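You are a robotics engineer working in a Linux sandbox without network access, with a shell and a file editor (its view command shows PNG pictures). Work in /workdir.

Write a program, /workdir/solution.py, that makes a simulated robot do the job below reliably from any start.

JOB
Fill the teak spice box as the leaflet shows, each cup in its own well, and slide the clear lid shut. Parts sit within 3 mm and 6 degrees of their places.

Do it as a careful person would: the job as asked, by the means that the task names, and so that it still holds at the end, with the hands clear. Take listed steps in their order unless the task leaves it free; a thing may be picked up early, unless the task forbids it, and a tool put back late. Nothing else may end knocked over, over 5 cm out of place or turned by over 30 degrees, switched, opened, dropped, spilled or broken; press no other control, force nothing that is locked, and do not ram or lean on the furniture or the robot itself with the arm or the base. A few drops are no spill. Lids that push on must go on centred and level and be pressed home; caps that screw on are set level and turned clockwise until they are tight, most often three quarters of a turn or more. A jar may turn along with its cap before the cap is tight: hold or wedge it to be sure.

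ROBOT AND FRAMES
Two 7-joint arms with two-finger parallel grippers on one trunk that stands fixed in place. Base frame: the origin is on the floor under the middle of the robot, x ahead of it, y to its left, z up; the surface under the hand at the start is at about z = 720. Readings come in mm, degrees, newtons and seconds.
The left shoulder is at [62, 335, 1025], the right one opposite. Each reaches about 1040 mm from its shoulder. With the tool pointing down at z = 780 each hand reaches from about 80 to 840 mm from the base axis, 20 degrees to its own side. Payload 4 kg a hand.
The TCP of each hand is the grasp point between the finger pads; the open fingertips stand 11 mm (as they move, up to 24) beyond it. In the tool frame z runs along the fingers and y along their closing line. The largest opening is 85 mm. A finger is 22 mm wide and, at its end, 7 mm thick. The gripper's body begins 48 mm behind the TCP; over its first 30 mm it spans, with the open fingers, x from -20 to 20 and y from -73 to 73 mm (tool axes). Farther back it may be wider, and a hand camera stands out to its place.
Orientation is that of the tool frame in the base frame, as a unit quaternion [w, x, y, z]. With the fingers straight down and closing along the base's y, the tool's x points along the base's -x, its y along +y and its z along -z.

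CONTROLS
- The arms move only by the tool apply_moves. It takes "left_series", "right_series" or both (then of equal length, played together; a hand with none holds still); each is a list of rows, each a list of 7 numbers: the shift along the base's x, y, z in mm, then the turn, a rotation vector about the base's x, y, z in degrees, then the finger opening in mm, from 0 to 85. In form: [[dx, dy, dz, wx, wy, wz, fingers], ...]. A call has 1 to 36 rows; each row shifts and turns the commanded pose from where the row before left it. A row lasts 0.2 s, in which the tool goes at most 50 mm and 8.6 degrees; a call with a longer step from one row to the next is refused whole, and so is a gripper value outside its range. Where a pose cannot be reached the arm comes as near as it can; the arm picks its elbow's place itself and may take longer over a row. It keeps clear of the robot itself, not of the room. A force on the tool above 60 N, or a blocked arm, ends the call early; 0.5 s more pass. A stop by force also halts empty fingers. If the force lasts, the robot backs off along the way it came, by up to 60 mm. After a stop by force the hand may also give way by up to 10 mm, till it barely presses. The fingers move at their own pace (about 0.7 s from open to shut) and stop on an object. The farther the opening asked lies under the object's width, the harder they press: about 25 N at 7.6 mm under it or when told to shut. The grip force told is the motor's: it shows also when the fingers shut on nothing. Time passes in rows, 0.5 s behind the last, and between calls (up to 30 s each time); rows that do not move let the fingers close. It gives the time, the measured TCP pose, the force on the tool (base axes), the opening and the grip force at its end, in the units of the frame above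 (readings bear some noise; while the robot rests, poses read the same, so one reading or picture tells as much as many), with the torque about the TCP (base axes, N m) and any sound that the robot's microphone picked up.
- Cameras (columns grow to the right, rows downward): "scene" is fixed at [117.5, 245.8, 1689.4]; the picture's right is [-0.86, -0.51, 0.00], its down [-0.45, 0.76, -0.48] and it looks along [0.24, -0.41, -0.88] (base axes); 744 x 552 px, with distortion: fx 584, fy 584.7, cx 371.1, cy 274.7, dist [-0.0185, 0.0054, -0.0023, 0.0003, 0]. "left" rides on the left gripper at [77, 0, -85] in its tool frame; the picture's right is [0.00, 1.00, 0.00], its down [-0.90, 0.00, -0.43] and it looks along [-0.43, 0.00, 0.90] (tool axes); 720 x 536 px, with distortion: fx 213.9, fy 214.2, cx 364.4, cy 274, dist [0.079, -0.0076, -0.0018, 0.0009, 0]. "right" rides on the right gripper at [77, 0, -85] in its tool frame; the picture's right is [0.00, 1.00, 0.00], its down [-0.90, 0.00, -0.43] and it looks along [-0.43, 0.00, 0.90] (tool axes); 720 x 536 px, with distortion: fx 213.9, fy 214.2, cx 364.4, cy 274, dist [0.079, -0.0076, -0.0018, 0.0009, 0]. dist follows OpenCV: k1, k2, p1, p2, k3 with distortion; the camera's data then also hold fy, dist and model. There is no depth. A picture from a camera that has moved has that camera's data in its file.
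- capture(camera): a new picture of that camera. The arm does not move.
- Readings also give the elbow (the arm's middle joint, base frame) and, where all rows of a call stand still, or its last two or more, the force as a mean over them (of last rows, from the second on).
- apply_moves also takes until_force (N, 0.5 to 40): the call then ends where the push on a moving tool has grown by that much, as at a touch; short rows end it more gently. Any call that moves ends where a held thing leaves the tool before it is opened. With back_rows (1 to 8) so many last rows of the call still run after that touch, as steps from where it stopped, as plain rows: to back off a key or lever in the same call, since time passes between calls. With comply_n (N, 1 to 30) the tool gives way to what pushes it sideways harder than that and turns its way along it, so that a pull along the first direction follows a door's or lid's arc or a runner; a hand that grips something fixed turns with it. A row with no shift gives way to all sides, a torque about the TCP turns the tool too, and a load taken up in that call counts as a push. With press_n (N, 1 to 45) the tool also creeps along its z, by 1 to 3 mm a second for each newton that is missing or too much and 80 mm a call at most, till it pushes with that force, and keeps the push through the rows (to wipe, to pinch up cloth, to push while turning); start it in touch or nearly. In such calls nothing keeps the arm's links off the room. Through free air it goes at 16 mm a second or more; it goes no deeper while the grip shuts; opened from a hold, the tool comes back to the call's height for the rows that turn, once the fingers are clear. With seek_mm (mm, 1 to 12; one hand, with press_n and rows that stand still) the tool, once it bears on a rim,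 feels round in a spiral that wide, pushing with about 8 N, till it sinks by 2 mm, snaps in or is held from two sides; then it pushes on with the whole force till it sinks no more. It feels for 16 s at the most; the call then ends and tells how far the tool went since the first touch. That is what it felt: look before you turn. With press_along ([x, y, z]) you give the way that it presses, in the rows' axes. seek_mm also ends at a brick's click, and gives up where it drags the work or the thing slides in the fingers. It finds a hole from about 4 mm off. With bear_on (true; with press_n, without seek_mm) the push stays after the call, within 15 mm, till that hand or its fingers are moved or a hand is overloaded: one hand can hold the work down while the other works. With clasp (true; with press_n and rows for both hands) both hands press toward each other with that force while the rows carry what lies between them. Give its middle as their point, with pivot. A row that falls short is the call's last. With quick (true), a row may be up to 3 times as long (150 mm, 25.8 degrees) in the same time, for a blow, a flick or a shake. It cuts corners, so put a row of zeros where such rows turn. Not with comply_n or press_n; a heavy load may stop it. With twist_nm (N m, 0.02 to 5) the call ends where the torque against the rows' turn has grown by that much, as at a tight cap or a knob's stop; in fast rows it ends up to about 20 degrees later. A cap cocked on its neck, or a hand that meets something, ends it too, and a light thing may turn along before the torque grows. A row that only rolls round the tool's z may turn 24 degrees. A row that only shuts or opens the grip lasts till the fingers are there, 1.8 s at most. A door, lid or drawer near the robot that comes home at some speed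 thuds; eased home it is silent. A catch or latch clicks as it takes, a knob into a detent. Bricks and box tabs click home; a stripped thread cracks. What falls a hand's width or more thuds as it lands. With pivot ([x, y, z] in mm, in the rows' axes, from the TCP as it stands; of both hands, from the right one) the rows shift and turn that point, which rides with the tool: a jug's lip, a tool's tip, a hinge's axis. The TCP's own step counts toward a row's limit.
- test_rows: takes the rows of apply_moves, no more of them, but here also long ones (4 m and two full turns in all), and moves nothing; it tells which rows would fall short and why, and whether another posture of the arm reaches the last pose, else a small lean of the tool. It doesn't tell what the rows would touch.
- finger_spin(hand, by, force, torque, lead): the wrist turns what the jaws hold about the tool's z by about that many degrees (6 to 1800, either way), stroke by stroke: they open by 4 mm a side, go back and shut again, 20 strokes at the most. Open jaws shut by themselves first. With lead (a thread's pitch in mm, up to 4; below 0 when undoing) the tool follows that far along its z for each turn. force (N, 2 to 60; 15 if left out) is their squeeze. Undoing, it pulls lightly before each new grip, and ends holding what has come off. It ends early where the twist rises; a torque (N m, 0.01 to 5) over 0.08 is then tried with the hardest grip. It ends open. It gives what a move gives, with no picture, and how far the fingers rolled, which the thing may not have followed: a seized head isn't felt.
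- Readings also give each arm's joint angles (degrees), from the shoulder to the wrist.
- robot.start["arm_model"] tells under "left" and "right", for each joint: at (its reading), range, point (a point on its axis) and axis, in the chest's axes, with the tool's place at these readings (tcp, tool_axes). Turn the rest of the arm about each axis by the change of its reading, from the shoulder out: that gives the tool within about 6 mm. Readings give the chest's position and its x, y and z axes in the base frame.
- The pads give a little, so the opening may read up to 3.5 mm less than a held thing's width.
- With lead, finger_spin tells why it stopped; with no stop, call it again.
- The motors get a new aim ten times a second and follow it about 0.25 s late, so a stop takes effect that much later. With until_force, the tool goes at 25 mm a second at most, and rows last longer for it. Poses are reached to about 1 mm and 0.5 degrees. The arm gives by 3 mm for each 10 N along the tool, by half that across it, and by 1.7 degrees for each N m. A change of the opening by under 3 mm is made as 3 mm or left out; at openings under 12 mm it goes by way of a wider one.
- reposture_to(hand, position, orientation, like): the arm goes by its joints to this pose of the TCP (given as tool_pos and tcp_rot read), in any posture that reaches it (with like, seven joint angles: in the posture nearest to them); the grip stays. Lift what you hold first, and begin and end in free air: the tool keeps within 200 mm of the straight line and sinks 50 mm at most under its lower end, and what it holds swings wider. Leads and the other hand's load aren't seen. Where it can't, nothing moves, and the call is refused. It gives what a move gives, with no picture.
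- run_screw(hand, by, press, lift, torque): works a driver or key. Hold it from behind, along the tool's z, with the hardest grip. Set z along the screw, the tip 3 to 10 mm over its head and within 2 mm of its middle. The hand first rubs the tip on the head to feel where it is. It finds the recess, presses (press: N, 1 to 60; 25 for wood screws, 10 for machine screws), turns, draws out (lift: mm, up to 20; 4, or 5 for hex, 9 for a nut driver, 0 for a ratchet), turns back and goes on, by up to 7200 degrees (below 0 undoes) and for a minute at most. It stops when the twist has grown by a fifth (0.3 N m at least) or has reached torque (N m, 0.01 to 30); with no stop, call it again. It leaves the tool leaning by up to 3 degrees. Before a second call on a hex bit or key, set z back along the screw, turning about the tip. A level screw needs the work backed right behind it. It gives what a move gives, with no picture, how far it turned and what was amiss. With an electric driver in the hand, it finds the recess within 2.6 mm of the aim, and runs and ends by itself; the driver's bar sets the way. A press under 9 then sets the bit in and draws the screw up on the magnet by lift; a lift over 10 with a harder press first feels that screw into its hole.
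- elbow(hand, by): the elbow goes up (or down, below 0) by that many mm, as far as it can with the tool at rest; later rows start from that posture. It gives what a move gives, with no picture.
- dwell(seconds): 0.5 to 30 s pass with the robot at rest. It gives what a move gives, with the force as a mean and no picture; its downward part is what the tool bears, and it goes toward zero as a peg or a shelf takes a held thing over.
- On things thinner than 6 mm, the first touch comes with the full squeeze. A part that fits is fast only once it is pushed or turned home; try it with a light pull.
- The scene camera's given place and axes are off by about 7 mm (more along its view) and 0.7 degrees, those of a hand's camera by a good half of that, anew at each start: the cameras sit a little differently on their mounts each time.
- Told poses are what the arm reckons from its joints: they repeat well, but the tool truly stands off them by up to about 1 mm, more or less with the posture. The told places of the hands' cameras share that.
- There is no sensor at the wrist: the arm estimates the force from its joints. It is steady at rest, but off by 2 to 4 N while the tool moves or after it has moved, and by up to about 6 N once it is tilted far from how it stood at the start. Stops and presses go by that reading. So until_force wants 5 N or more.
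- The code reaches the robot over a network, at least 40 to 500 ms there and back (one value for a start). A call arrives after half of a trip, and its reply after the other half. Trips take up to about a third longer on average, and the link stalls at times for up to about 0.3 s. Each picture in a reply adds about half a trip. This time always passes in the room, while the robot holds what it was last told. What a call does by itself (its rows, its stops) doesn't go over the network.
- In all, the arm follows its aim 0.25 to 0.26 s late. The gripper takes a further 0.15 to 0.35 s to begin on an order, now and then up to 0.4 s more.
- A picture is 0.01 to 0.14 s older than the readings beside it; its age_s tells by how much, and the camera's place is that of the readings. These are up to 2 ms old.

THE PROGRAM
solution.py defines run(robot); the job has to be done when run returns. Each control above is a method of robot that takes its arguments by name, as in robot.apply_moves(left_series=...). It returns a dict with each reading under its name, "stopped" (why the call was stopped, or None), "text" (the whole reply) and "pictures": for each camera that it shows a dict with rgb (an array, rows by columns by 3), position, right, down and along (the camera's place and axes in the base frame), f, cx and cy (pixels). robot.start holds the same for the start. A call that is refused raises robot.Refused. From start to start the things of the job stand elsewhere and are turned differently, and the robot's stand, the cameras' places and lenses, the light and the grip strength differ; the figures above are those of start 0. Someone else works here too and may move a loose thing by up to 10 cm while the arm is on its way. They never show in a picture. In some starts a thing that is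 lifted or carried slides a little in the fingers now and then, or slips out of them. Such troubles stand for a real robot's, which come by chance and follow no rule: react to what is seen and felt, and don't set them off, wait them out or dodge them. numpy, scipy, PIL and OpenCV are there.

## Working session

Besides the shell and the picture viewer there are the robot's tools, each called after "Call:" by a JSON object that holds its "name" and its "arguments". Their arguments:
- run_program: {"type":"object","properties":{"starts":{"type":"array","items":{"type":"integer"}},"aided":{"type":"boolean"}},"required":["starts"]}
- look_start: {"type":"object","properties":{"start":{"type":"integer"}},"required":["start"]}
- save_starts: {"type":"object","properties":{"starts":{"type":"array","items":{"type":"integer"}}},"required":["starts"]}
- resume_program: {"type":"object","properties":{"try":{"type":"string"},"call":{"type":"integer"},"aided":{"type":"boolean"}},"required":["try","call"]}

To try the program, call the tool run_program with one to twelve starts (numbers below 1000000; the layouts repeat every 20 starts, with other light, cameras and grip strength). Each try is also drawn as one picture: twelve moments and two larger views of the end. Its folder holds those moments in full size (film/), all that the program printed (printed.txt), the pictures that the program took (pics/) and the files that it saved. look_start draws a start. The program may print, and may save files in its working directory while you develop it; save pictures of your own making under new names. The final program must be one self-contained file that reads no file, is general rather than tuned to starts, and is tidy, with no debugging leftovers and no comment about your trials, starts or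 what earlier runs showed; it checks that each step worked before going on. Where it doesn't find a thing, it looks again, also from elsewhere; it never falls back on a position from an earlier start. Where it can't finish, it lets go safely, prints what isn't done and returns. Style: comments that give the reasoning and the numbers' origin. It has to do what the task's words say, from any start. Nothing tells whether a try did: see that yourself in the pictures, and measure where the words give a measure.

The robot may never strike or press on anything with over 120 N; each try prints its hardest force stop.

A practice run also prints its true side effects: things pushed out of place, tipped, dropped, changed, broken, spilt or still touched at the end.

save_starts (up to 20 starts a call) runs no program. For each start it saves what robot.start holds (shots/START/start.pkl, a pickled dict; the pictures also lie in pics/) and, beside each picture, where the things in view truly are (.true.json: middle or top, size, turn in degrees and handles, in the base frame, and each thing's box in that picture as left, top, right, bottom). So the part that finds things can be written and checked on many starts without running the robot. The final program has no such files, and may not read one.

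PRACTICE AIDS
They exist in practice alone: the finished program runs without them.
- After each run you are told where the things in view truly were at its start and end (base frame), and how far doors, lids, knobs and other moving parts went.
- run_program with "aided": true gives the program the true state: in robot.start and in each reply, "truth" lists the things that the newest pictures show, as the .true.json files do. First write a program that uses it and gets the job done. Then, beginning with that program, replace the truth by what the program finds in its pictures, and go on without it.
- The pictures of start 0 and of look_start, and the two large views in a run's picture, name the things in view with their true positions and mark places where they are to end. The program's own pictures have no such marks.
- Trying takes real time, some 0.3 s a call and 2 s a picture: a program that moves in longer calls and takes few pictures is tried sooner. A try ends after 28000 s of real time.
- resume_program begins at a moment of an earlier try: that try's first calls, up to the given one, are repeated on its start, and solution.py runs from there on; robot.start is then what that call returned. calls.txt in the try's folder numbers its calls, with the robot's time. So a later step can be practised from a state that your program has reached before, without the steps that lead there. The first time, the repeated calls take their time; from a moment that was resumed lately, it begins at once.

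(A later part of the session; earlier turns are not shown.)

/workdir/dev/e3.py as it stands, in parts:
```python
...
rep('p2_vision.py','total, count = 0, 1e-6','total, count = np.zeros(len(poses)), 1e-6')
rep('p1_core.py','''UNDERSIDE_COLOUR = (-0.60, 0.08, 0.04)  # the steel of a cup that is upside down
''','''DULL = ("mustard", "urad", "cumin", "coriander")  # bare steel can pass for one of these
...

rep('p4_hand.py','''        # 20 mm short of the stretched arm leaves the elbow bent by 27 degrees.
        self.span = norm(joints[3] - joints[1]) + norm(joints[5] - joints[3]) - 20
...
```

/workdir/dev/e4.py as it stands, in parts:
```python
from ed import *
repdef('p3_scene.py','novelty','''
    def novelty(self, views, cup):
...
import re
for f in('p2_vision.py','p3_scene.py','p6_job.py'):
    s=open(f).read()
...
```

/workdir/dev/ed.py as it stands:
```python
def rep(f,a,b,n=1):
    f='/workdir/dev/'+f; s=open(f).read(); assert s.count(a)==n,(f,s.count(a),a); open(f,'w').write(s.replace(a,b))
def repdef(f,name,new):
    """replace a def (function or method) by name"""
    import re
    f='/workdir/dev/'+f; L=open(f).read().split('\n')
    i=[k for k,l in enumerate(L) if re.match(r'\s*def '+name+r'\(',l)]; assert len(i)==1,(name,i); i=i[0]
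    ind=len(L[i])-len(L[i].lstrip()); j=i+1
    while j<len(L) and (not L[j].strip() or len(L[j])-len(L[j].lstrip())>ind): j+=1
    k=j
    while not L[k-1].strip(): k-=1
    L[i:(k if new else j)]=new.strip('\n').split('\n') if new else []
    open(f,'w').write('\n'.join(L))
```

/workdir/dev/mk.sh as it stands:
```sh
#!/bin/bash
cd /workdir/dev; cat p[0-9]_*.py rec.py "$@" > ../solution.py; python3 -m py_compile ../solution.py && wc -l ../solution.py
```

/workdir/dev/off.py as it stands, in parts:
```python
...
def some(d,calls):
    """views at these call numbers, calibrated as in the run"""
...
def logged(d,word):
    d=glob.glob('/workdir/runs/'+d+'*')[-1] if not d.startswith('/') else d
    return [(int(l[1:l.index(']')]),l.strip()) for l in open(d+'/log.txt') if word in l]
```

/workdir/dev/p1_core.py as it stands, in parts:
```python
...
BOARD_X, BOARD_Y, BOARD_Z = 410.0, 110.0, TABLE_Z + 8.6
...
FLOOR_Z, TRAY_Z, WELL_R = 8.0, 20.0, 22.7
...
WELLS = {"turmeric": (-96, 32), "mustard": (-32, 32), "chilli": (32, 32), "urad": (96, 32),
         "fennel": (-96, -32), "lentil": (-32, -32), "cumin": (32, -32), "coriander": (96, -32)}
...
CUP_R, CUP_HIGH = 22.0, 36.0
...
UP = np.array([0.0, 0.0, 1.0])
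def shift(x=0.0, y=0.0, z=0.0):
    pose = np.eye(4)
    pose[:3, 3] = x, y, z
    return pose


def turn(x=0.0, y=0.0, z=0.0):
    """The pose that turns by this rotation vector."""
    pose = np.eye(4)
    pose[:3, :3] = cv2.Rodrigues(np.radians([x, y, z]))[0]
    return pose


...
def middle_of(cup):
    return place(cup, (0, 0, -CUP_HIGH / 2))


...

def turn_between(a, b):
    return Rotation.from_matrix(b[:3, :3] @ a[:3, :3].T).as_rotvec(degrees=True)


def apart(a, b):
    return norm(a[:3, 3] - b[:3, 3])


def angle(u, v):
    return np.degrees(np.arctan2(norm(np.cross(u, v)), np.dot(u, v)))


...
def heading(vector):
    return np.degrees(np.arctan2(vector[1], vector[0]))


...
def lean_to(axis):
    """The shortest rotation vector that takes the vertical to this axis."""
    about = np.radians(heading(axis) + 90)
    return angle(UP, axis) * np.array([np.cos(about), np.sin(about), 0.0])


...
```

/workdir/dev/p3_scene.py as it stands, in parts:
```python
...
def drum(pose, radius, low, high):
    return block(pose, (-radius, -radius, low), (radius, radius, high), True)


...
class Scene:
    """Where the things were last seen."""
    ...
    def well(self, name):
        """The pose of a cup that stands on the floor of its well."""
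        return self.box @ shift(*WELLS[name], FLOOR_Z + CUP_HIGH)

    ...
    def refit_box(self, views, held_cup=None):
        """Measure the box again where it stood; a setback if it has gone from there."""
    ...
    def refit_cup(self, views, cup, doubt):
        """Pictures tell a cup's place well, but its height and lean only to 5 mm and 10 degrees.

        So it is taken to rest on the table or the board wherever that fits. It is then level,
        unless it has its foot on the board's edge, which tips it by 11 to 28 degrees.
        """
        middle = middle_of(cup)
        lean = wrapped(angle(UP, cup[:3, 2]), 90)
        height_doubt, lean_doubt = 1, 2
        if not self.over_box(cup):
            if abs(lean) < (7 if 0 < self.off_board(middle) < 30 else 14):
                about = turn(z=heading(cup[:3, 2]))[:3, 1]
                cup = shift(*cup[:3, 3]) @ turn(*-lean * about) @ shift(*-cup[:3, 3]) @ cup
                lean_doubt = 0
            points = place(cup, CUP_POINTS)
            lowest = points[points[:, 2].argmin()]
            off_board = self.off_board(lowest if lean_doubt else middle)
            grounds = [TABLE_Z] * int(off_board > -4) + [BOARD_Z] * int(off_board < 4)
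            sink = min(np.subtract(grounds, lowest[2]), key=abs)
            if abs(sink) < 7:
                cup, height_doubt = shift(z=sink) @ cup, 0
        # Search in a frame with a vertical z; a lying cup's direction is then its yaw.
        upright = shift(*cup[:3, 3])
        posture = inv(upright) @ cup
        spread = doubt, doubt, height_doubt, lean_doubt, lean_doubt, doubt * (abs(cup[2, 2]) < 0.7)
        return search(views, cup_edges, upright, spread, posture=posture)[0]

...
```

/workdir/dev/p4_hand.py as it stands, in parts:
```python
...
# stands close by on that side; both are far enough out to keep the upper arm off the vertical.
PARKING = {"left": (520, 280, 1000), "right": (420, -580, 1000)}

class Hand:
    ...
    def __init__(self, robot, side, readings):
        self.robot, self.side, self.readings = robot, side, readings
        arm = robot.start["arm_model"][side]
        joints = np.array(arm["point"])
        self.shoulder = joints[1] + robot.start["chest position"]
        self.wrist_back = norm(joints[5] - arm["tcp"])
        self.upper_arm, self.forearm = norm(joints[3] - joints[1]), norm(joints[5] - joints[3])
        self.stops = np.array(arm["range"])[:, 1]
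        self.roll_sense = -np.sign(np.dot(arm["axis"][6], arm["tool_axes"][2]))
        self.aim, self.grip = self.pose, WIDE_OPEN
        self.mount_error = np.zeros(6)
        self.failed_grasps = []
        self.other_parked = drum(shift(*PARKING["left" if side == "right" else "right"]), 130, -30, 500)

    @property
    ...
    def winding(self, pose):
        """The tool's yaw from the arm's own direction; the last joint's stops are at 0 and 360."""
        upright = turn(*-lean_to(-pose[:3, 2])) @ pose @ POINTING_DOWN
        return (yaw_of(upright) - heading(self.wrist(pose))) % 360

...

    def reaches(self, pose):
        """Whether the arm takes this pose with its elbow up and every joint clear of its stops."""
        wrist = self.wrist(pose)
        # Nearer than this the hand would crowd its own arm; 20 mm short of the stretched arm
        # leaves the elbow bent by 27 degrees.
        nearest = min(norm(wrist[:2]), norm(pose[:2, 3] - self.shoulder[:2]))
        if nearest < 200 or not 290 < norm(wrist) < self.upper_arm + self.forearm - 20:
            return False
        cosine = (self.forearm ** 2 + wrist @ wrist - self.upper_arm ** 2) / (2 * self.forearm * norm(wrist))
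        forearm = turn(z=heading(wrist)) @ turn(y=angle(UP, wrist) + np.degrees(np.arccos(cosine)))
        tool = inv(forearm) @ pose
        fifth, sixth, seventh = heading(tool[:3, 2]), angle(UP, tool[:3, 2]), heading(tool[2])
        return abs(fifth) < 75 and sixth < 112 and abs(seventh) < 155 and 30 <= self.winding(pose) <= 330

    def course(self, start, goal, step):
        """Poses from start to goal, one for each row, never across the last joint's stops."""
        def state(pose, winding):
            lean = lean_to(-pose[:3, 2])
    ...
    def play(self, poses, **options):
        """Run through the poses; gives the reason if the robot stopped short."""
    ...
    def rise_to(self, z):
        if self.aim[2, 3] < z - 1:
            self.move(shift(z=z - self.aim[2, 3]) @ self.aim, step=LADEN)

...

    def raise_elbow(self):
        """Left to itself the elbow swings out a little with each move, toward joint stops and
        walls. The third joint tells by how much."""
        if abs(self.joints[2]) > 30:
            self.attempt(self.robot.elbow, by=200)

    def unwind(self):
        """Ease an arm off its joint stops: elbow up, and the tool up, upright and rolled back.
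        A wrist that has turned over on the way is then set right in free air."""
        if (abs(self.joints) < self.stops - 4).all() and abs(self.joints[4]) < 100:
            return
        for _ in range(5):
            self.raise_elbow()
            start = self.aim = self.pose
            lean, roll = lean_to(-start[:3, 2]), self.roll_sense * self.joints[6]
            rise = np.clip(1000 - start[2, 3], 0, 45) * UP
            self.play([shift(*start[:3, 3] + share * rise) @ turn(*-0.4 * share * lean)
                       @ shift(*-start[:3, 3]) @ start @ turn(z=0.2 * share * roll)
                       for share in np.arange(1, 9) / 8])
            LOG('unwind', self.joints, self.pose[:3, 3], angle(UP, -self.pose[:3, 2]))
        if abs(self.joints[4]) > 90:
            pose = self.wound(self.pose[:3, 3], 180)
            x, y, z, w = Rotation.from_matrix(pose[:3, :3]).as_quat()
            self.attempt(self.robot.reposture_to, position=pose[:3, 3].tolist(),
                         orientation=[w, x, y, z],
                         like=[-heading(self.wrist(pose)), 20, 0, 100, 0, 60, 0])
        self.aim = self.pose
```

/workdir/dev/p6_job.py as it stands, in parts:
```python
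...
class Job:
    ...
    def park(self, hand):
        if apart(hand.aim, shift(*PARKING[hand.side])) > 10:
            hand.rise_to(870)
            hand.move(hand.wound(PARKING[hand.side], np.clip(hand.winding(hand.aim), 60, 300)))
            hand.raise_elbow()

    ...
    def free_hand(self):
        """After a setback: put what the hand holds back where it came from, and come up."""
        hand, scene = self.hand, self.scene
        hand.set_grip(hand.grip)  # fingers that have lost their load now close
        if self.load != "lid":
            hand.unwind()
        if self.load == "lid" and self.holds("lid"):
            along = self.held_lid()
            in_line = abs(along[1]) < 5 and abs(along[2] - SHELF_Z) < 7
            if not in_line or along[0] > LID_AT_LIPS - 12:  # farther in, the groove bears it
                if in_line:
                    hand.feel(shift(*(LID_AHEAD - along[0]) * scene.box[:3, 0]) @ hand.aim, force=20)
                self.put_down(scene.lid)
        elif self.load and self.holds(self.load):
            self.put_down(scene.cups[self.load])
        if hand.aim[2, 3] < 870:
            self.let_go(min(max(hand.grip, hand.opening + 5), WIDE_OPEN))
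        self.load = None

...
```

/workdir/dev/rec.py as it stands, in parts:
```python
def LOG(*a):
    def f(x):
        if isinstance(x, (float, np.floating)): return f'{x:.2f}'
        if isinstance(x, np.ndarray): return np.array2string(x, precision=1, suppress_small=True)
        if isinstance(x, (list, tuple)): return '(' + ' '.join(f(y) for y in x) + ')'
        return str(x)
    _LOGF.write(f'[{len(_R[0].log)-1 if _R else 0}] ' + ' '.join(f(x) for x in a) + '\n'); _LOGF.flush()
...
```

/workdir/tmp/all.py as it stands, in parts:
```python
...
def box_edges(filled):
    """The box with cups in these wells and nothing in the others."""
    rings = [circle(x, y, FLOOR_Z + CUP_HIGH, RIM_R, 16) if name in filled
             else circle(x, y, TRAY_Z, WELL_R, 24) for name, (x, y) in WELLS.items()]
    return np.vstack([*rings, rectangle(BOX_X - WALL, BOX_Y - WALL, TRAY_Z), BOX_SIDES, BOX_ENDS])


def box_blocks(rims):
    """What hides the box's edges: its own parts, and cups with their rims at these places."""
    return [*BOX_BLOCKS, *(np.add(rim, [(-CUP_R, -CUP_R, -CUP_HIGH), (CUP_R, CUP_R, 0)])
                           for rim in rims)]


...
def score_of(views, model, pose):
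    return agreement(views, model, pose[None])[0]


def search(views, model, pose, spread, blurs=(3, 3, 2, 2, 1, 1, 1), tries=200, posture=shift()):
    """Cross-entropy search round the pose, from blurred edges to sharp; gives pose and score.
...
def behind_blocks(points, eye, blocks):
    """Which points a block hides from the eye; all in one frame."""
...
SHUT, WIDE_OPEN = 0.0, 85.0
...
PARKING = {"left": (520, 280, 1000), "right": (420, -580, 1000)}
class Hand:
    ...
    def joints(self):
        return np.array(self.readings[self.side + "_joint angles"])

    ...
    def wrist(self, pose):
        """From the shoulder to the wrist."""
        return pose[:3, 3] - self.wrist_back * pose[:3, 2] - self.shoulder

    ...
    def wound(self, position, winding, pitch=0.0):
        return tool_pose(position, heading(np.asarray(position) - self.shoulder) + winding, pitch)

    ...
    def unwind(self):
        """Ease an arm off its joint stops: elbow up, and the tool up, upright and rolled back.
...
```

Call:
{"name": "run_program", "arguments": {"starts": [117,118,119,104,107,108], "aided": true}}

```text
start 117: the program ran to its end; ended at 885 s after 436 calls; force stops 0; side effects: none; picture: runs/021_start117/film.png
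truly, at the start (base frame, mm): teak spice box middle [473.0, -134.0, 759.0], turned -172.0 degrees; turmeric cup middle [379.0, 18.0, 747.0], turned -88.0 degrees; mustard cup middle [521.0, 102.0, 747.0], turned -72.0 degrees; chilli cup middle [403.0, 100.0, 747.0], turned -142.0 degrees; urad cup middle [605.0, 125.0, 738.0], turned -33.0 degrees; fennel cup middle [303.0, 54.0, 738.0], turned 142.0 degrees; lentil cup middle [491.0, 12.0, 747.0], turned -9.0 degrees; cumin cup middle [294.0, 147.0, 738.0], turned -165.0 degrees; coriander cup middle [402.0, 183.0, 747.0], turned 6.0 degrees; clear sliding lid middle [446.0, -448.0, 747.0], turned -144.0 degrees; spice box board middle [461.0, -210.0, 728.0], turned -88.0 degrees; spice box leaflet middle [802.0, -219.0, 853.0], turned -98.0 degrees
truly, at the end (base frame, mm): teak spice box middle [473.0, -134.0, 759.0], turned -171.0 degrees; turmeric cup middle [573.0, -151.0, 755.0], turned -112.0 degrees; mustard cup middle [508.0, -161.0, 755.0], turned -128.0 degrees; chilli cup middle [447.0, -170.0, 755.0], turned 167.0 degrees; urad cup middle [382.0, -180.0, 755.0], turned -55.0 degrees; fennel cup middle [563.0, -87.0, 755.0], turned 151.0 degrees; lentil cup middle [499.0, -97.0, 755.0], turned -15.0 degrees; cumin cup middle [436.0, -107.0, 755.0], turned 169.0 degrees; coriander cup middle [373.0, -118.0, 755.0], turned -15.0 degrees; clear sliding lid middle [468.0, -135.0, 789.0], turned -171.0 degrees
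Setback: the cup is not where it was. Looking again.
Setback: the left hand did not arrive: stopped in row 5 (left hand): the held thing left the tool; the commanded pose is now the measured one. Looking again.
Setback: the left hand did not arrive: stopped in row 9 (left hand): the held thing left the tool; the commanded pose is now the measured one. Looking again.
Setback: TEST lid dropped 3. Looking again.
All eight cups are in their wells and the lid is shut.

start 118: the program ran to its end; ended at 632 s after 333 calls; force stops 0; side effects: none; picture: runs/021_start118/film.png
truly, at the start (base frame, mm): teak spice box middle [470.0, -95.0, 759.0], turned 178.0 degrees; turmeric cup middle [379.0, 65.0, 747.0], turned -116.0 degrees; mustard cup middle [551.0, 296.0, 745.0], turned -171.0 degrees; chilli cup middle [392.0, 258.0, 747.0], turned -155.0 degrees; urad cup middle [604.0, 63.0, 743.0], turned 2.0 degrees; fennel cup middle [327.0, 144.0, 738.0], turned 125.0 degrees; lentil cup middle [475.0, 99.0, 747.0], turned -83.0 degrees; cumin cup middle [532.0, 223.0, 747.0], turned 75.0 degrees; coriander cup middle [456.0, 248.0, 747.0], turned -83.0 degrees; clear sliding lid middle [600.0, -360.0, 747.0], turned -15.0 degrees; spice box board middle [503.0, -131.0, 728.0], turned -83.0 degrees; spice box leaflet middle [845.0, 31.0, 853.0], turned -78.0 degrees
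truly, at the end (base frame, mm): teak spice box middle [470.0, -96.0, 759.0], turned 178.0 degrees; turmeric cup middle [565.0, -132.0, 755.0], turned -133.0 degrees; mustard cup middle [502.0, -130.0, 755.0], turned 128.0 degrees; chilli cup middle [437.0, -126.0, 755.0], turned 163.0 degrees; urad cup middle [373.0, -126.0, 755.0], turned -38.0 degrees; fennel cup middle [568.0, -66.0, 755.0], turned 78.0 degrees; lentil cup middle [504.0, -64.0, 755.0], turned -100.0 degrees; cumin cup middle [439.0, -62.0, 755.0], turned 28.0 degrees; coriander cup middle [375.0, -61.0, 755.0], turned -127.0 degrees; clear sliding lid middle [466.0, -96.0, 789.0], turned -2.0 degrees; spice box leaflet middle [845.0, 31.0, 853.0], turned -78.0 degrees
Setback: the left hand did not arrive: stopped in row 9 (left hand): the held thing left the tool; the commanded pose is now the measured one. Looking again.
Setback: the left hand did not arrive: stopped in row 10 (left hand): the held thing left the tool; the commanded pose is now the measured one. Looking again.
Setback: TEST lid dropped 4. Looking again.
All eight cups are in their wells and the lid is shut.

start 119: the program ran to its end; ended at 513 s after 259 calls; force stops 0; side effects: none; picture: runs/021_start119/film.png
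truly, at the start (base frame, mm): teak spice box middle [421.0, -153.0, 759.0], turned -97.0 degrees; turmeric cup middle [273.0, -10.0, 738.0], turned -147.0 degrees; mustard cup middle [588.0, 197.0, 743.0], turned -22.0 degrees; chilli cup middle [466.0, 198.0, 747.0], turned -105.0 degrees; urad cup middle [555.0, -175.0, 738.0], turned 71.0 degrees; fennel cup middle [373.0, 243.0, 743.0], turned -3.0 degrees; lentil cup middle [388.0, 41.0, 747.0], turned -132.0 degrees; cumin cup middle [546.0, 103.0, 747.0], turned -26.0 degrees; coriander cup middle [302.0, 137.0, 738.0], turned -96.0 degrees; clear sliding lid middle [386.0, -458.0, 749.0], turned -97.0 degrees; spice box leaflet middle [737.0, -198.0, 853.0], turned -103.0 degrees; spice box board middle [417.0, -188.0, 728.0], turned -97.0 degrees
truly, at the end (base frame, mm): teak spice box middle [421.0, -153.0, 759.0], turned -97.0 degrees; turmeric cup middle [464.0, -62.0, 755.0], turned -169.0 degrees; mustard cup middle [458.0, -126.0, 755.0], turned -59.0 degrees; chilli cup middle [449.0, -188.0, 755.0], turned -127.0 degrees; urad cup middle [442.0, -252.0, 755.0], turned 80.0 degrees; fennel cup middle [401.0, -54.0, 755.0], turned -55.0 degrees; lentil cup middle [392.0, -118.0, 755.0], turned -108.0 degrees; cumin cup middle [386.0, -181.0, 755.0], turned -47.0 degrees; coriander cup middle [378.0, -245.0, 755.0], turned -117.0 degrees; clear sliding lid middle [421.0, -158.0, 789.0], turned -97.0 degrees; small teal t-shirt middle [351.0, -946.0, 755.0], its own corners (two of the hem, then the upper outer ends) [[278.0, -933.0, 722.0], [343.0, -937.0, 721.0], [394.0, -1041.0, 721.0], [304.0, -855.0, 721.0]], the middle of its top edge [439.0, -976.0, 722.0], 21% lying open
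Setback: TEST lid dropped 5. Looking again.
All eight cups are in their wells and the lid is shut.

start 104: the program ran to its end; ended at 745 s after 370 calls; force stops 0; side effects: none; picture: runs/021_start104/film.png
truly, at the start (base frame, mm): teak spice box middle [409.0, -286.0, 759.0], turned 173.0 degrees; turmeric cup middle [270.0, 15.0, 738.0], turned -35.0 degrees; mustard cup middle [544.0, 88.0, 747.0], turned 173.0 degrees; chilli cup middle [475.0, 7.0, 747.0], turned -138.0 degrees; urad cup middle [593.0, -131.0, 738.0], turned -70.0 degrees; fennel cup middle [375.0, -6.0, 747.0], turned 174.0 degrees; lentil cup middle [336.0, -97.0, 747.0], turned 171.0 degrees; cumin cup middle [567.0, 5.0, 743.0], turned -159.0 degrees; coriander cup middle [338.0, 86.0, 747.0], turned 20.0 degrees; clear sliding lid middle [331.0, -602.0, 747.0], turned -74.0 degrees; spice box board middle [424.0, -298.0, 728.0], turned -93.0 degrees; spice box leaflet middle [781.0, -196.0, 853.0], turned -80.0 degrees
truly, at the end (base frame, mm): teak spice box middle [411.0, -286.0, 759.0], turned 170.0 degrees; turmeric cup middle [501.0, -335.0, 755.0], turned -75.0 degrees; mustard cup middle [437.0, -323.0, 755.0], turned 129.0 degrees; chilli cup middle [374.0, -313.0, 755.0], turned -174.0 degrees; urad cup middle [311.0, -302.0, 755.0], turned -102.0 degrees; fennel cup middle [512.0, -272.0, 755.0], turned 152.0 degrees; lentil cup middle [449.0, -261.0, 755.0], turned 168.0 degrees; cumin cup middle [385.0, -250.0, 755.0], turned -141.0 degrees; coriander cup middle [322.0, -237.0, 755.0], turned -11.0 degrees; clear sliding lid middle [407.0, -286.0, 789.0], turned 170.0 degrees; spice box board middle [423.0, -298.0, 728.0], turned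 -93.0 degrees
Setback: the right hand did not arrive: stopped in row 5 (right hand): the held thing left the tool; the commanded pose is now the measured one. Looking again.
Setback: the right hand did not arrive: stopped in row 8 (right hand): the held thing left the tool; the commanded pose is now the measured one. Looking again.
Setback: TEST lid dropped 2. Looking again.
All eight cups are in their wells and the lid is shut.

start 107: the program ran to its end; ended at 705 s after 346 calls; force stops 0; side effects: none; picture: runs/021_start107/film.png
truly, at the start (base frame, mm): teak spice box middle [436.0, -114.0, 759.0], turned -85.0 degrees; turmeric cup middle [290.0, -71.0, 738.0], turned 139.0 degrees; mustard cup middle [507.0, 249.0, 747.0], turned 42.0 degrees; chilli cup middle [328.0, 212.0, 747.0], turned 111.0 degrees; urad cup middle [553.0, 48.0, 742.0], turned -129.0 degrees; fennel cup middle [259.0, 134.0, 738.0], turned 119.0 degrees; lentil cup middle [419.0, 82.0, 747.0], turned -85.0 degrees; cumin cup middle [516.0, 140.0, 747.0], turned -167.0 degrees; coriander cup middle [366.0, 142.0, 747.0], turned 117.0 degrees; clear sliding lid middle [415.0, -407.0, 746.0], turned -149.0 degrees; spice box leaflet middle [744.0, -121.0, 853.0], turned -95.0 degrees; spice box board middle [439.0, -149.0, 728.0], turned -85.0 degrees
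truly, at the end (base frame, mm): teak spice box middle [436.0, -114.0, 759.0], turned -85.0 degrees; turmeric cup middle [461.0, -15.0, 755.0], turned 145.0 degrees; mustard cup middle [465.0, -79.0, 755.0], turned 20.0 degrees; chilli cup middle [471.0, -142.0, 755.0], turned 56.0 degrees; urad cup middle [477.0, -206.0, 755.0], turned -156.0 degrees; fennel cup middle [395.0, -21.0, 755.0], turned 94.0 degrees; lentil cup middle [402.0, -85.0, 755.0], turned -173.0 degrees; cumin cup middle [408.0, -148.0, 755.0], turned -177.0 degrees; coriander cup middle [414.0, -212.0, 755.0], turned 107.0 degrees; clear sliding lid middle [438.0, -118.0, 789.0], turned -85.0 degrees; small teal t-shirt middle [523.0, -921.0, 755.0], its own corners (two of the hem, then the upper outer ends) [[448.0, -923.0, 722.0], [513.0, -914.0, 721.0], [584.0, -1005.0, 721.0], [458.0, -841.0, 721.0]], the middle of its top edge [614.0, -933.0, 722.0], 21% lying open
Setback: the right hand did not arrive: stopped in row 5 (right hand): the held thing left the tool; the commanded pose is now the measured one. Looking again.
Setback: the right hand did not arrive: stopped in row 5 (right hand): the held thing left the tool; the commanded pose is now the measured one. Looking again.
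Setback: TEST lid dropped 5. Looking again.
All eight cups are in their wells and the lid is shut.

start 108: the program ran to its end; ended at 574 s after 287 calls; force stops 0; side effects: none; picture: runs/021_start108/film.png
truly, at the start (base frame, mm): teak spice box middle [402.0, -204.0, 759.0], turned -93.0 degrees; turmeric cup middle [354.0, -20.0, 747.0], turned -93.0 degrees; mustard cup middle [528.0, 121.0, 747.0], turned -22.0 degrees; chilli cup middle [354.0, 45.0, 747.0], turned -72.0 degrees; urad cup middle [597.0, -53.0, 738.0], turned 31.0 degrees; fennel cup middle [343.0, 156.0, 747.0], turned -87.0 degrees; lentil cup middle [257.0, -109.0, 738.0], turned 25.0 degrees; cumin cup middle [501.0, 48.0, 747.0], turned -93.0 degrees; coriander cup middle [438.0, 91.0, 747.0], turned 36.0 degrees; clear sliding lid middle [421.0, -531.0, 749.0], turned -93.0 degrees; spice box leaflet middle [737.0, -331.0, 853.0], turned -102.0 degrees; spice box board middle [414.0, -255.0, 728.0], turned -93.0 degrees
truly, at the end (base frame, mm): teak spice box middle [403.0, -204.0, 759.0], turned -93.0 degrees; turmeric cup middle [441.0, -110.0, 755.0], turned -129.0 degrees; mustard cup middle [436.0, -174.0, 755.0], turned -41.0 degrees; chilli cup middle [433.0, -239.0, 755.0], turned -60.0 degrees; urad cup middle [428.0, -302.0, 755.0], turned 43.0 degrees; fennel cup middle [377.0, -107.0, 755.0], turned -149.0 degrees; lentil cup middle [372.0, -171.0, 755.0], turned 23.0 degrees; cumin cup middle [369.0, -235.0, 755.0], turned -96.0 degrees; coriander cup middle [366.0, -298.0, 755.0], turned 3.0 degrees; clear sliding lid middle [403.0, -209.0, 789.0], turned -93.0 degrees; spice box board middle [414.0, -255.0, 728.0], turned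 -93.0 degrees; spice box leaflet middle [737.0, -331.0, 853.0], turned -102.0 degrees
Setback: the cup is not where it was. Looking again.
Setback: TEST lid dropped 0. Looking again.
All eight cups are in their wells and the lid is shut.
```

```bash
cd /workdir/dev; cat x_unw.py; cat > x_unw2.py <<'E'

def _run(robot):
    job = Job(robot)
    hand = max(job.hands, key=lambda h: abs(h.joints[4]))
    hand.grip = SHUT
    hand.unwind()
    print(hand.side, hand.joints, hand.pose[:3, 3].round(), hand.stops)
    def go(pose, like):
        x, y, z, w = Rotation.from_matrix(pose[:3, :3]).as_quat()
        try:
            hand.readings.update(robot.reposture_to(hand=hand.side, position=pose[:3, 3].tolist(), orientation=[float(v) for v in (w, x, y, z)], **({'like': like} if like else {})))
            hand.aim = hand.pose; print('ok', hand.joints); return abs(hand.joints[4]) < 90
        except robot.Refused as r: print('refused', str(r)[:250])
    pose = hand.wound(hand.pose[:3, 3], 180)
    q = hand.joints
    if go(pose, [*map(float, q[:4]), 0, 60, 0]): return
    pose = hand.wound(PARKING[hand.side], 180)
    if go(pose, [float(-heading(hand.wrist(pose))), 20, 0, 100, 0, 60, 0]): return
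    if go(pose, None): return
    go(pose, [float(-heading(hand.wrist(pose))), 20, 0, 100, 0, 60, 0])
E
./mk.sh x_unw2.py
```

```text
def _run(robot):
    job = Job(robot); h = job.left; h.grip = SHUT
    print(h.joints); h.unwind(); print(h.joints, h.pose[:3, 3], h.opening)
    h.move(shift(z=-30) @ h.aim); print(h.joints, h.pose[:3, 3])
1788 ../solution.py
```

Call:
{"name": "resume_program", "arguments": {"try": "014_start45", "call": 418}}

```text
start 45: the program ran to its end; ended at 975 s after 14 calls; force stops 0; side effects: spice urad is still touched; picture: runs/022_start45/film.png
truly, at the start (base frame, mm): teak spice box middle [449.0, -90.0, 759.0], turned -89.0 degrees; turmeric cup middle [285.0, 95.0, 738.0], turned 23.0 degrees; mustard cup middle [439.0, 187.0, 747.0], turned 18.0 degrees; chilli cup middle [283.0, 202.0, 738.0], turned 49.0 degrees; urad cup middle [570.0, -103.0, 744.0], turned 8.0 degrees; fennel cup middle [371.0, 256.0, 747.0], turned -89.0 degrees; lentil cup middle [272.0, -77.0, 738.0], turned -171.0 degrees; cumin cup middle [516.0, 183.0, 747.0], turned -89.0 degrees; coriander cup middle [443.0, 257.0, 747.0], turned -89.0 degrees; clear sliding lid middle [380.0, -417.0, 747.0], turned 70.0 degrees; spice box board middle [449.0, -125.0, 728.0], turned -89.0 degrees; spice box leaflet middle [781.0, -264.0, 853.0], turned -96.0 degrees
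truly, at the end (base frame, mm): teak spice box middle [449.0, -90.0, 759.0], turned -89.0 degrees; turmeric cup middle [291.0, -202.0, 738.0], turned 147.0 degrees; mustard cup middle [481.0, -57.0, 755.0], turned 4.0 degrees; chilli cup middle [481.0, -121.0, 755.0], turned 5.0 degrees; urad cup middle [525.0, 279.0, 981.0], turned 173.0 degrees; fennel cup middle [483.0, -186.0, 755.0], turned -102.0 degrees; lentil cup middle [272.0, -77.0, 738.0], turned -171.0 degrees; cumin cup middle [516.0, 183.0, 747.0], turned -89.0 degrees; coriander cup middle [478.0, 6.0, 755.0], turned -103.0 degrees; clear sliding lid middle [380.0, -417.0, 747.0], turned 70.0 degrees; small teal t-shirt middle [488.0, -907.0, 755.0], its own corners (two of the hem, then the upper outer ends) [[414.0, -905.0, 722.0], [479.0, -900.0, 721.0], [544.0, -995.0, 721.0], [429.0, -824.0, 721.0]], the middle of its top edge [579.0, -925.0, 722.0], 21% lying open
left [  36.2    9.4   15.2  105.5  174.4  -64.  -118.9] [389. 173. 999.] [175. 126. 175. 145. 175. 117. 175.]
refused it found no way there; nothing moved
refused it found no way there; nothing moved
ok [  50.3   42.    81.9   87.5  138.5  -86.4 -141.2]
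refused it found no way there; nothing moved
```

```bash
cd /workdir/dev; cat > /tmp/e.py <<'E'
import sys; sys.path.insert(0,'/workdir/dev')
from ed import *
repdef('p4_hand.py','attempt','')
repdef('p4_hand.py','raise_elbow','''
    def raise_elbow(self):
        """Left to itself the elbow swings out a little with each move, toward joint stops and
        walls. The third joint tells by how much. A refusal only means that it can go no higher."""
        if abs(self.joints[2]) > 30:
            with contextlib.suppress(self.robot.Refused):
                self.readings.update(self.robot.elbow(hand=self.side, by=200))
''')
repdef('p4_hand.py','unwind','''
    def unwind(self):
        """Ease an arm off its joint stops: elbow up, and the tool up, upright and rolled back."""
        if (abs(self.joints) < self.stops - 4).all():
            return
        for _ in range(5):  # in parts, so that the elbow can follow
            self.raise_elbow()
            start = self.aim = self.pose
            lean, roll = lean_to(-start[:3, 2]), self.roll_sense * self.joints[6]
            rise = np.clip(PARKING_Z - start[2, 3], 0, 45) * UP
            self.play([shift(*share * rise) @ tipped(start, -0.4 * share * lean)
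                       @ turn(z=0.2 * share * roll) for share in np.arange(1, 9) / 8])
            LOG('unwind', self.joints, self.pose[:3, 3], angle(UP, -self.pose[:3, 2]))
        self.aim = self.pose
''')
repdef('p4_hand.py','reaches','''
    def reaches(self, pose):
        """Whether the arm takes this pose with its elbow up and every joint clear of its stops."""
        wrist, upper, fore = self.wrist(pose), self.upper_arm, self.forearm
        # Nearer than this the hand would crowd its own arm; 20 mm short of the stretched arm
        # leaves the elbow bent by 27 degrees.
        nearest = min(norm(wrist[:2]), norm(pose[:2, 3] - self.shoulder[:2]))
        if nearest < 200 or not 290 < norm(wrist) < upper + fore - 20:
            return False
        cosine = (fore ** 2 + wrist @ wrist - upper ** 2) / (2 * fore * norm(wrist))
        forearm = turn(z=heading(wrist)) @ turn(y=angle(UP, wrist) + np.degrees(np.arccos(cosine)))
        tool = inv(forearm) @ pose
        fifth, sixth, seventh = heading(tool[:3, 2]), angle(UP, tool[:3, 2]), heading(tool[2])
        # A wrist that is almost straight, or bent upward, turns over and does not come back.
        return (abs(fifth) < 75 and 12 < sixth < self.stops[5] - 5
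                and abs(seventh) < self.stops[6] - 20 and 30 <= self.winding(pose) <= 330)
''')
rep('p4_hand.py','''PARKING = {"left": (520, 280, 1000), "right": (420, -580, 1000)}''','''PARKING_Z = 1000.0
PARKING = {"left": (520, 280, PARKING_Z), "right": (420, -580, PARKING_Z)}
CLEAR_Z = BOARD_Z + 140  # from here up, the fingers pass over the box with a cup lying on it''')
rep('p4_hand.py','''        self.other_parked = drum(shift(*PARKING["left" if side == "right" else "right"]), 130, -30, 500)
''','''        other = "left" if side == "right" else "right"
        self.other_parked = drum(shift(*PARKING[other]), 130, -30, 500)
''')
rep('p6_job.py','rise_to(870)','rise_to(CLEAR_Z)',2)
rep('p6_job.py','hand.aim[2, 3] < 870','hand.aim[2, 3] < CLEAR_Z')
rep('p1_core.py','''def turn_between(a, b):''','''def tipped(pose, by):
    """The pose turned on its spot by a rotation vector in the outer frame's axes."""
    return shift(*pose[:3, 3]) @ turn(*by) @ shift(*-pose[:3, 3]) @ pose


def turn_between(a, b):''')
rep('p3_scene.py','''                about = turn(z=heading(cup[:3, 2]))[:3, 1]
                cup = shift(*cup[:3, 3]) @ turn(*-lean * about) @ shift(*-cup[:3, 3]) @ cup
                lean_doubt = 0
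''','''                cup, lean_doubt = tipped(cup, -lean * turn(z=heading(cup[:3, 2]))[:3, 1]), 0
''')
E
python3 /tmp/e.py; grep -nE '.{101,}' p[0-9]_*.py | grep -v 'LOG('; python3 -m pyflakes --version; python3 -m pycodestyle --version
```

```text
p1_core.py:163:        prism([(y + 7, z - 6), (y + 14, z - 7), (y + 14, z - 42), (y + 7, z - 42)], 7.5),  # its back
p2_vision.py:89:    corners = np.array([(1, 1, 1), (-1, 1, 1), (-1, -1, 1), (1, -1, 1)]) * [KNOB_X, KNOB_Y, LID_THICK]
p2_vision.py:258:    """Where a view shows the edges of a model, sought within some pixels of where they should be."""
p3_scene.py:137:        for height, spread in (5, (5, 5, 5, 3, 3, 2)), (60, (5, 5, 5, 3, 3, 2)), (30, (8, 8, 10, 15, 10, 3)):
p3_scene.py:140:            guesses = sweep(views, LID_FRAME, BOARD_Z + height, WORK_AREA, 4, np.arange(0, 180, 2.5), 6)
p5_plan.py:56:    for option in sorted(itertools.product(grasps, hands, (ROUND_CUP, CLOSE_ROUND_CUP, OFF_CUP - 1)), key=price):
p5_plan.py:77:    and at the last a finger may rub on what is beside it. Gives the cup's name, the carry and the goal.
p6_job.py:268:            if hand.reaches(lid @ hold) and gap(place(lid @ hold, hand_points(ROUND_KNOB)), solids) > 1:
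p6_job.py:383:                    hand.feel(shift(*(LID_AHEAD - along[0]) * scene.box[:3, 0]) @ hand.aim, force=20)
python3.13: No module named pyflakes
python3.13: No module named pycodestyle
```

```bash
cd /workdir/runs; for w in leaflet board; do echo $w; grep -h "\] $w " 01[0-9]_*/log.txt 02*/log.txt | awk '{print $3}' | sort -n | awk '{a[NR]=$1} END {print NR, a[1],a[2],a[3],a[5],a[10],a[int(NR/2)],a[NR]}'; done; echo lid; grep -h "\] lid 5 " 01[2-9]_*/log.txt 021*/log.txt | tr -d '(' | awk '{print $4}' | sort -n | awk '{a[NR]=$1} END {print NR, a[1],a[2],a[3],a[5],a[10],a[int(NR/2)],a[NR]}'; echo lidrefit;  grep -h "\] lid refit " 01[2-9]_*/log.txt 02*/log.txt | awk '{print $4}' | sort -n | awk '{a[NR]=$1} END {print NR, a[1],a[2],a[3],a[5],a[10],a[int(NR/2)],a[NR]}'; echo boxsupport; grep -h "box support" 01[2-9]_*/log.txt 02*/log.txt | tr -d '()' | awk '{print ($4>$5)?$4:$5}' | sort -n | awk '{a[NR]=$1} END {print NR, a[1],a[2],a[3],a[5],a[10],a[int(NR/2)],a[NR]}'; echo cuprefit; grep -h "cup refit" 013*/log.txt 019_*/log.txt 02*/log.txt | awk '{print $4}' | sort -n | awk '{a[NR]=$1} END {for(i=1;i<=16;i++) printf "%s ",a[i]; print NR}'; grep -H "\] leaflet " 01[0-9]_*/log.txt 02*/log.txt | awk '$3<0.46' | head -20; echo; grep -h " well " 019_*/log.txt 02*/log.txt | awk '{print $3}' | sort | uniq -c
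```

```text
leaflet
233 0.39 0.49 0.51 0.51 0.52 0.60 0.70
board
233 0.29 0.32 0.32 0.32 0.34 0.51 0.58
lid
145 0.28 0.44 0.44 0.45 0.47 0.54 0.59
lidrefit
143 0.52 0.52 0.53 0.54 0.56 0.61 0.71
boxsupport
1094 0.49 0.51 0.52 0.53 0.55 0.75 0.96
cuprefit
-0.11 -0.04 -0.03 -0.01 -0.01 0.07 0.36 0.37 0.37 0.37 0.42 0.43 0.45 0.45 0.46 0.46 469
020_start116/log.txt:[297] leaflet 0.39

    162 hovering
      2 pressed
    161 touching
```

```bash
cd /workdir/dev; cat > t47.py <<'E'
from off import *
import off,io,re
for d in sys.argv[1:]:
    dd=glob.glob('/workdir/runs/'+d+'*')[-1]
    C=[c for c,l in logged(dd,'] slide')]+[c for c,l in logged(dd,'well hovering')][::4]; out=[]
    for v in some(dd,C):
        T=v.truth
        if 'box' not in T: continue
        s=Scene(); B=shift(*T['box']['centre'][:2],728.6)@turn(z=T['box']['yaw']); s.box=B
        s.filled=[n for n in WELLS if n in T and norm(middle_of(s.well(n))-T[n]['centre'])<4]; r=[]
        for dx,dy in ((0,0),(25,0),(64,0),(120,0),(0,25),(0,64),(30,30)):
            s.box=B@shift(dx,dy); buf=off._LOGF=io.StringIO()
            try: s.refit_box([v])
            except Setback: pass
            r.append(max(map(float,re.search(r'\((.*?)\)',buf.getvalue()).group(1).split())))
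        print(d[-3:],v.call,r,flush=True)
E
python3 t47.py 019_start102 019_start105 & python3 t47.py 021_start117 021_start107 > ../tmp/o.txt; wait; cat ../tmp/o.txt
```

```text
102 266 [0.65, 0.41, 0.41, 0.3, 0.49, 0.35, 0.46]
102 268 [0.6, 0.32, 0.41, 0.32, 0.45, 0.33, 0.39]
102 270 [0.59, 0.32, 0.4, 0.32, 0.41, 0.32, 0.37]
102 272 [0.55, 0.35, 0.4, 0.31, 0.53, 0.31, 0.36]
102 274 [0.51, 0.3, 0.44, 0.32, 0.4, 0.26, 0.32]
102 276 [0.66, 0.26, 0.37, 0.2, 0.45, 0.29, 0.29]
102 278 [0.74, 0.44, 0.31, 0.28, 0.5, 0.34, 0.42]
102 37 [0.69, 0.41, 0.43, 0.35, 0.54, 0.54, 0.45]
102 148 [0.74, 0.45, 0.51, 0.45, 0.48, 0.27, 0.27]
105 204 [0.69, 0.46, 0.41, 0.33, 0.69, 0.34, 0.41]
105 206 [0.56, 0.33, 0.42, 0.36, 0.4, 0.33, 0.3]
105 208 [0.68, 0.36, 0.31, 0.27, 0.45, 0.3, 0.39]
105 210 [0.67, 0.4, 0.29, 0.23, 0.44, 0.35, 0.39]
105 42 [0.73, 0.44, 0.61, 0.42, 0.45, 0.3, 0.33]
105 120 [0.74, 0.39, 0.63, 0.27, 0.32, 0.3, 0.3]
117 413 [0.71, 0.49, 0.42, 0.31, 0.6, 0.39, 0.4]
117 415 [0.64, 0.36, 0.46, 0.25, 0.37, 0.32, 0.24]
117 417 [0.66, 0.41, 0.34, 0.38, 0.47, 0.34, 0.32]
117 78 [0.81, 0.81, 0.64, 0.51, 0.42, 0.42, 0.28]
117 191 [0.64, 0.42, 0.45, 0.41, 0.38, 0.27, 0.24]
107 334 [0.68, 0.44, 0.44, 0.38, 0.46, 0.36, 0.38]
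107 336 [0.63, 0.41, 0.35, 0.32, 0.51, 0.36, 0.45]
107 338 [0.61, 0.46, 0.35, 0.32, 0.49, 0.4, 0.45]
107 36 [0.81, 0.48, 0.57, 0.36, 0.54, 0.32, 0.5]
107 118 [0.76, 0.52, 0.61, 0.47, 0.48, 0.38, 0.32]
```

```bash
cd /workdir/dev; cat > t47.py <<'E'
from off import *
import off,io,re
for d in sys.argv[1:]:
    dd=glob.glob('/workdir/runs/'+d+'*')[-1]
    C=[c for c,l in logged(dd,'] slide')]+[c for c,l in logged(dd,'] lid refit')][-3::2]+[c for c,l in logged(dd,'] well ')][::5]; out=[]
    for v in some(dd,C):
        T=v.truth
        if 'box' not in T: continue
        s=Scene(); B=shift(*T['box']['centre'][:2],728.6)@turn(z=T['box']['yaw']); s.box=B
        s.filled=[n for n in WELLS if n in T and norm(middle_of(s.well(n))-T[n]['centre'])<4]; r=[]
        model=box_edges(s.filled); blocks=box_blocks([(*WELLS[n], FLOOR_Z + CUP_HIGH) for n in s.filled])
        vis=lambda eye: model[~behind_blocks(model[:,:3],eye,blocks)]
        for dx,dy in ((0,0),(25,0),(64,0),(120,0),(0,25),(0,64),(30,30)):
            s.box=B@shift(dx,dy); buf=off._LOGF=io.StringIO()
            try: s.refit_box([v])
            except Setback: pass
            r.append(round(float(score_of([v],vis,s.box)),2) if dx+dy==0 or apart(s.box,B)>6 else 0)
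        print(d[-3:],v.call,r[0],'|',r[2],max(r[1:2]+r[3:]),end=';  ',flush=True)
    print()
E
python3 t47.py 019_start102 019_start105 020_start111 019_start109 & python3 t47.py 021_start117 021_start107 020_start113 019_start110 > ../tmp/o.txt; wait; cat ../tmp/o.txt
```

```text
102 266 0.48 | 0.26 0.31;  102 268 0.49 | 0.24 0.15;  102 270 0.49 | 0.23 0.14;  102 272 0.47 | 0.27 0.13;  102 274 0.44 | 0.3 0.13;  102 276 0.55 | 0.26 0.31;  102 278 0.59 | 0.2 0.35;  102 260 0.44 | 0.21 0.32;  102 264 0.45 | 0.22 0.31;  102 37 0.39 | 0.15 0.31;  102 115 0.63 | 0.23 0.19;  102 199 0.65 | 0.35 0.4;  102 242 0.59 | 0.43 0.23;  
105 204 0.46 | 0.24 0.27;  105 206 0.43 | 0.27 0.14;  105 208 0.56 | 0.21 0.33;  105 210 0.57 | 0.19 0.22;  105 197 0.44 | 0.2 0.12;  105 202 0.43 | 0.22 0.28;  105 42 0.42 | 0.27 0.23;  105 86 0.6 | 0.31 0.17;  105 137 0.6 | 0.34 0.19;  105 178 0.58 | 0.19 0.36;  
111 331 0.48 | 0.24 0.21;  111 335 0.47 | 0.24 0.21;  111 38 0.57 | 0.54 0.43;  111 80 0.63 | 0.38 0.32;  111 252 0.56 | 0.32 0.17;  111 294 0.39 | 0.13 0.11;  
109 189 0.45 | 0.24 0.34;  109 191 0.44 | 0.31 0.15;  109 193 0.52 | 0.33 0.23;  109 195 0.57 | 0.2 0.25;  109 183 0.45 | 0.21 0.24;  109 187 0.41 | 0.22 0.15;  109 38 0.41 | 0.22 0.32;  109 75 0.62 | 0.34 0.29;  109 123 0.62 | 0.36 0.4;  109 163 0.58 | 0.44 0.24;  
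117 413 0.43 | 0.22 0.28;  117 415 0.51 | 0.3 0.15;  117 417 0.59 | 0.23 0.33;  117 362 0.44 | 0.18 0.3;  117 366 0.43 | 0.19 0.3;  117 78 0.56 | 0.38 0.24;  117 159 0.63 | 0.35 0.29;  117 207 0.58 | 0.31 0.2;  117 329 0.58 | 0.43 0.22;  
107 334 0.49 | 0.29 0.18;  107 336 0.58 | 0.21 0.33;  107 338 0.59 | 0.21 0.32;  107 283 0.44 | 0.19 0.25;  107 287 0.45 | 0.19 0.25;  107 36 0.42 | 0.25 0.31;  107 78 0.55 | 0.25 0.14;  107 121 0.59 | 0.28 0.28;  107 257 0.53 | 0.26 0.28;  
113 245 0.42 | 0.21 0.23;  113 249 0.39 | 0.22 0.3;  113 37 0.58 | 0.38 0.18;  113 76 0.56 | 0.3 0.25;  113 125 0.58 | 0.32 0.28;  113 161 0.59 | 0.39 0.27;  
110 250 0.47 | 0.24 0.33;  110 252 0.46 | 0.29 0.15;  110 254 0.59 | 0.21 0.21;  110 243 0.41 | 0.17 0.14;  110 248 0.4 | 0.2 0.24;  110 42 0.51 | 0.51 0.36;  110 79 0.61 | 0.32 0.18;  110 130 0.64 | 0.36 0.39;  110 171 0.59 | 0.33 0.37;  
```

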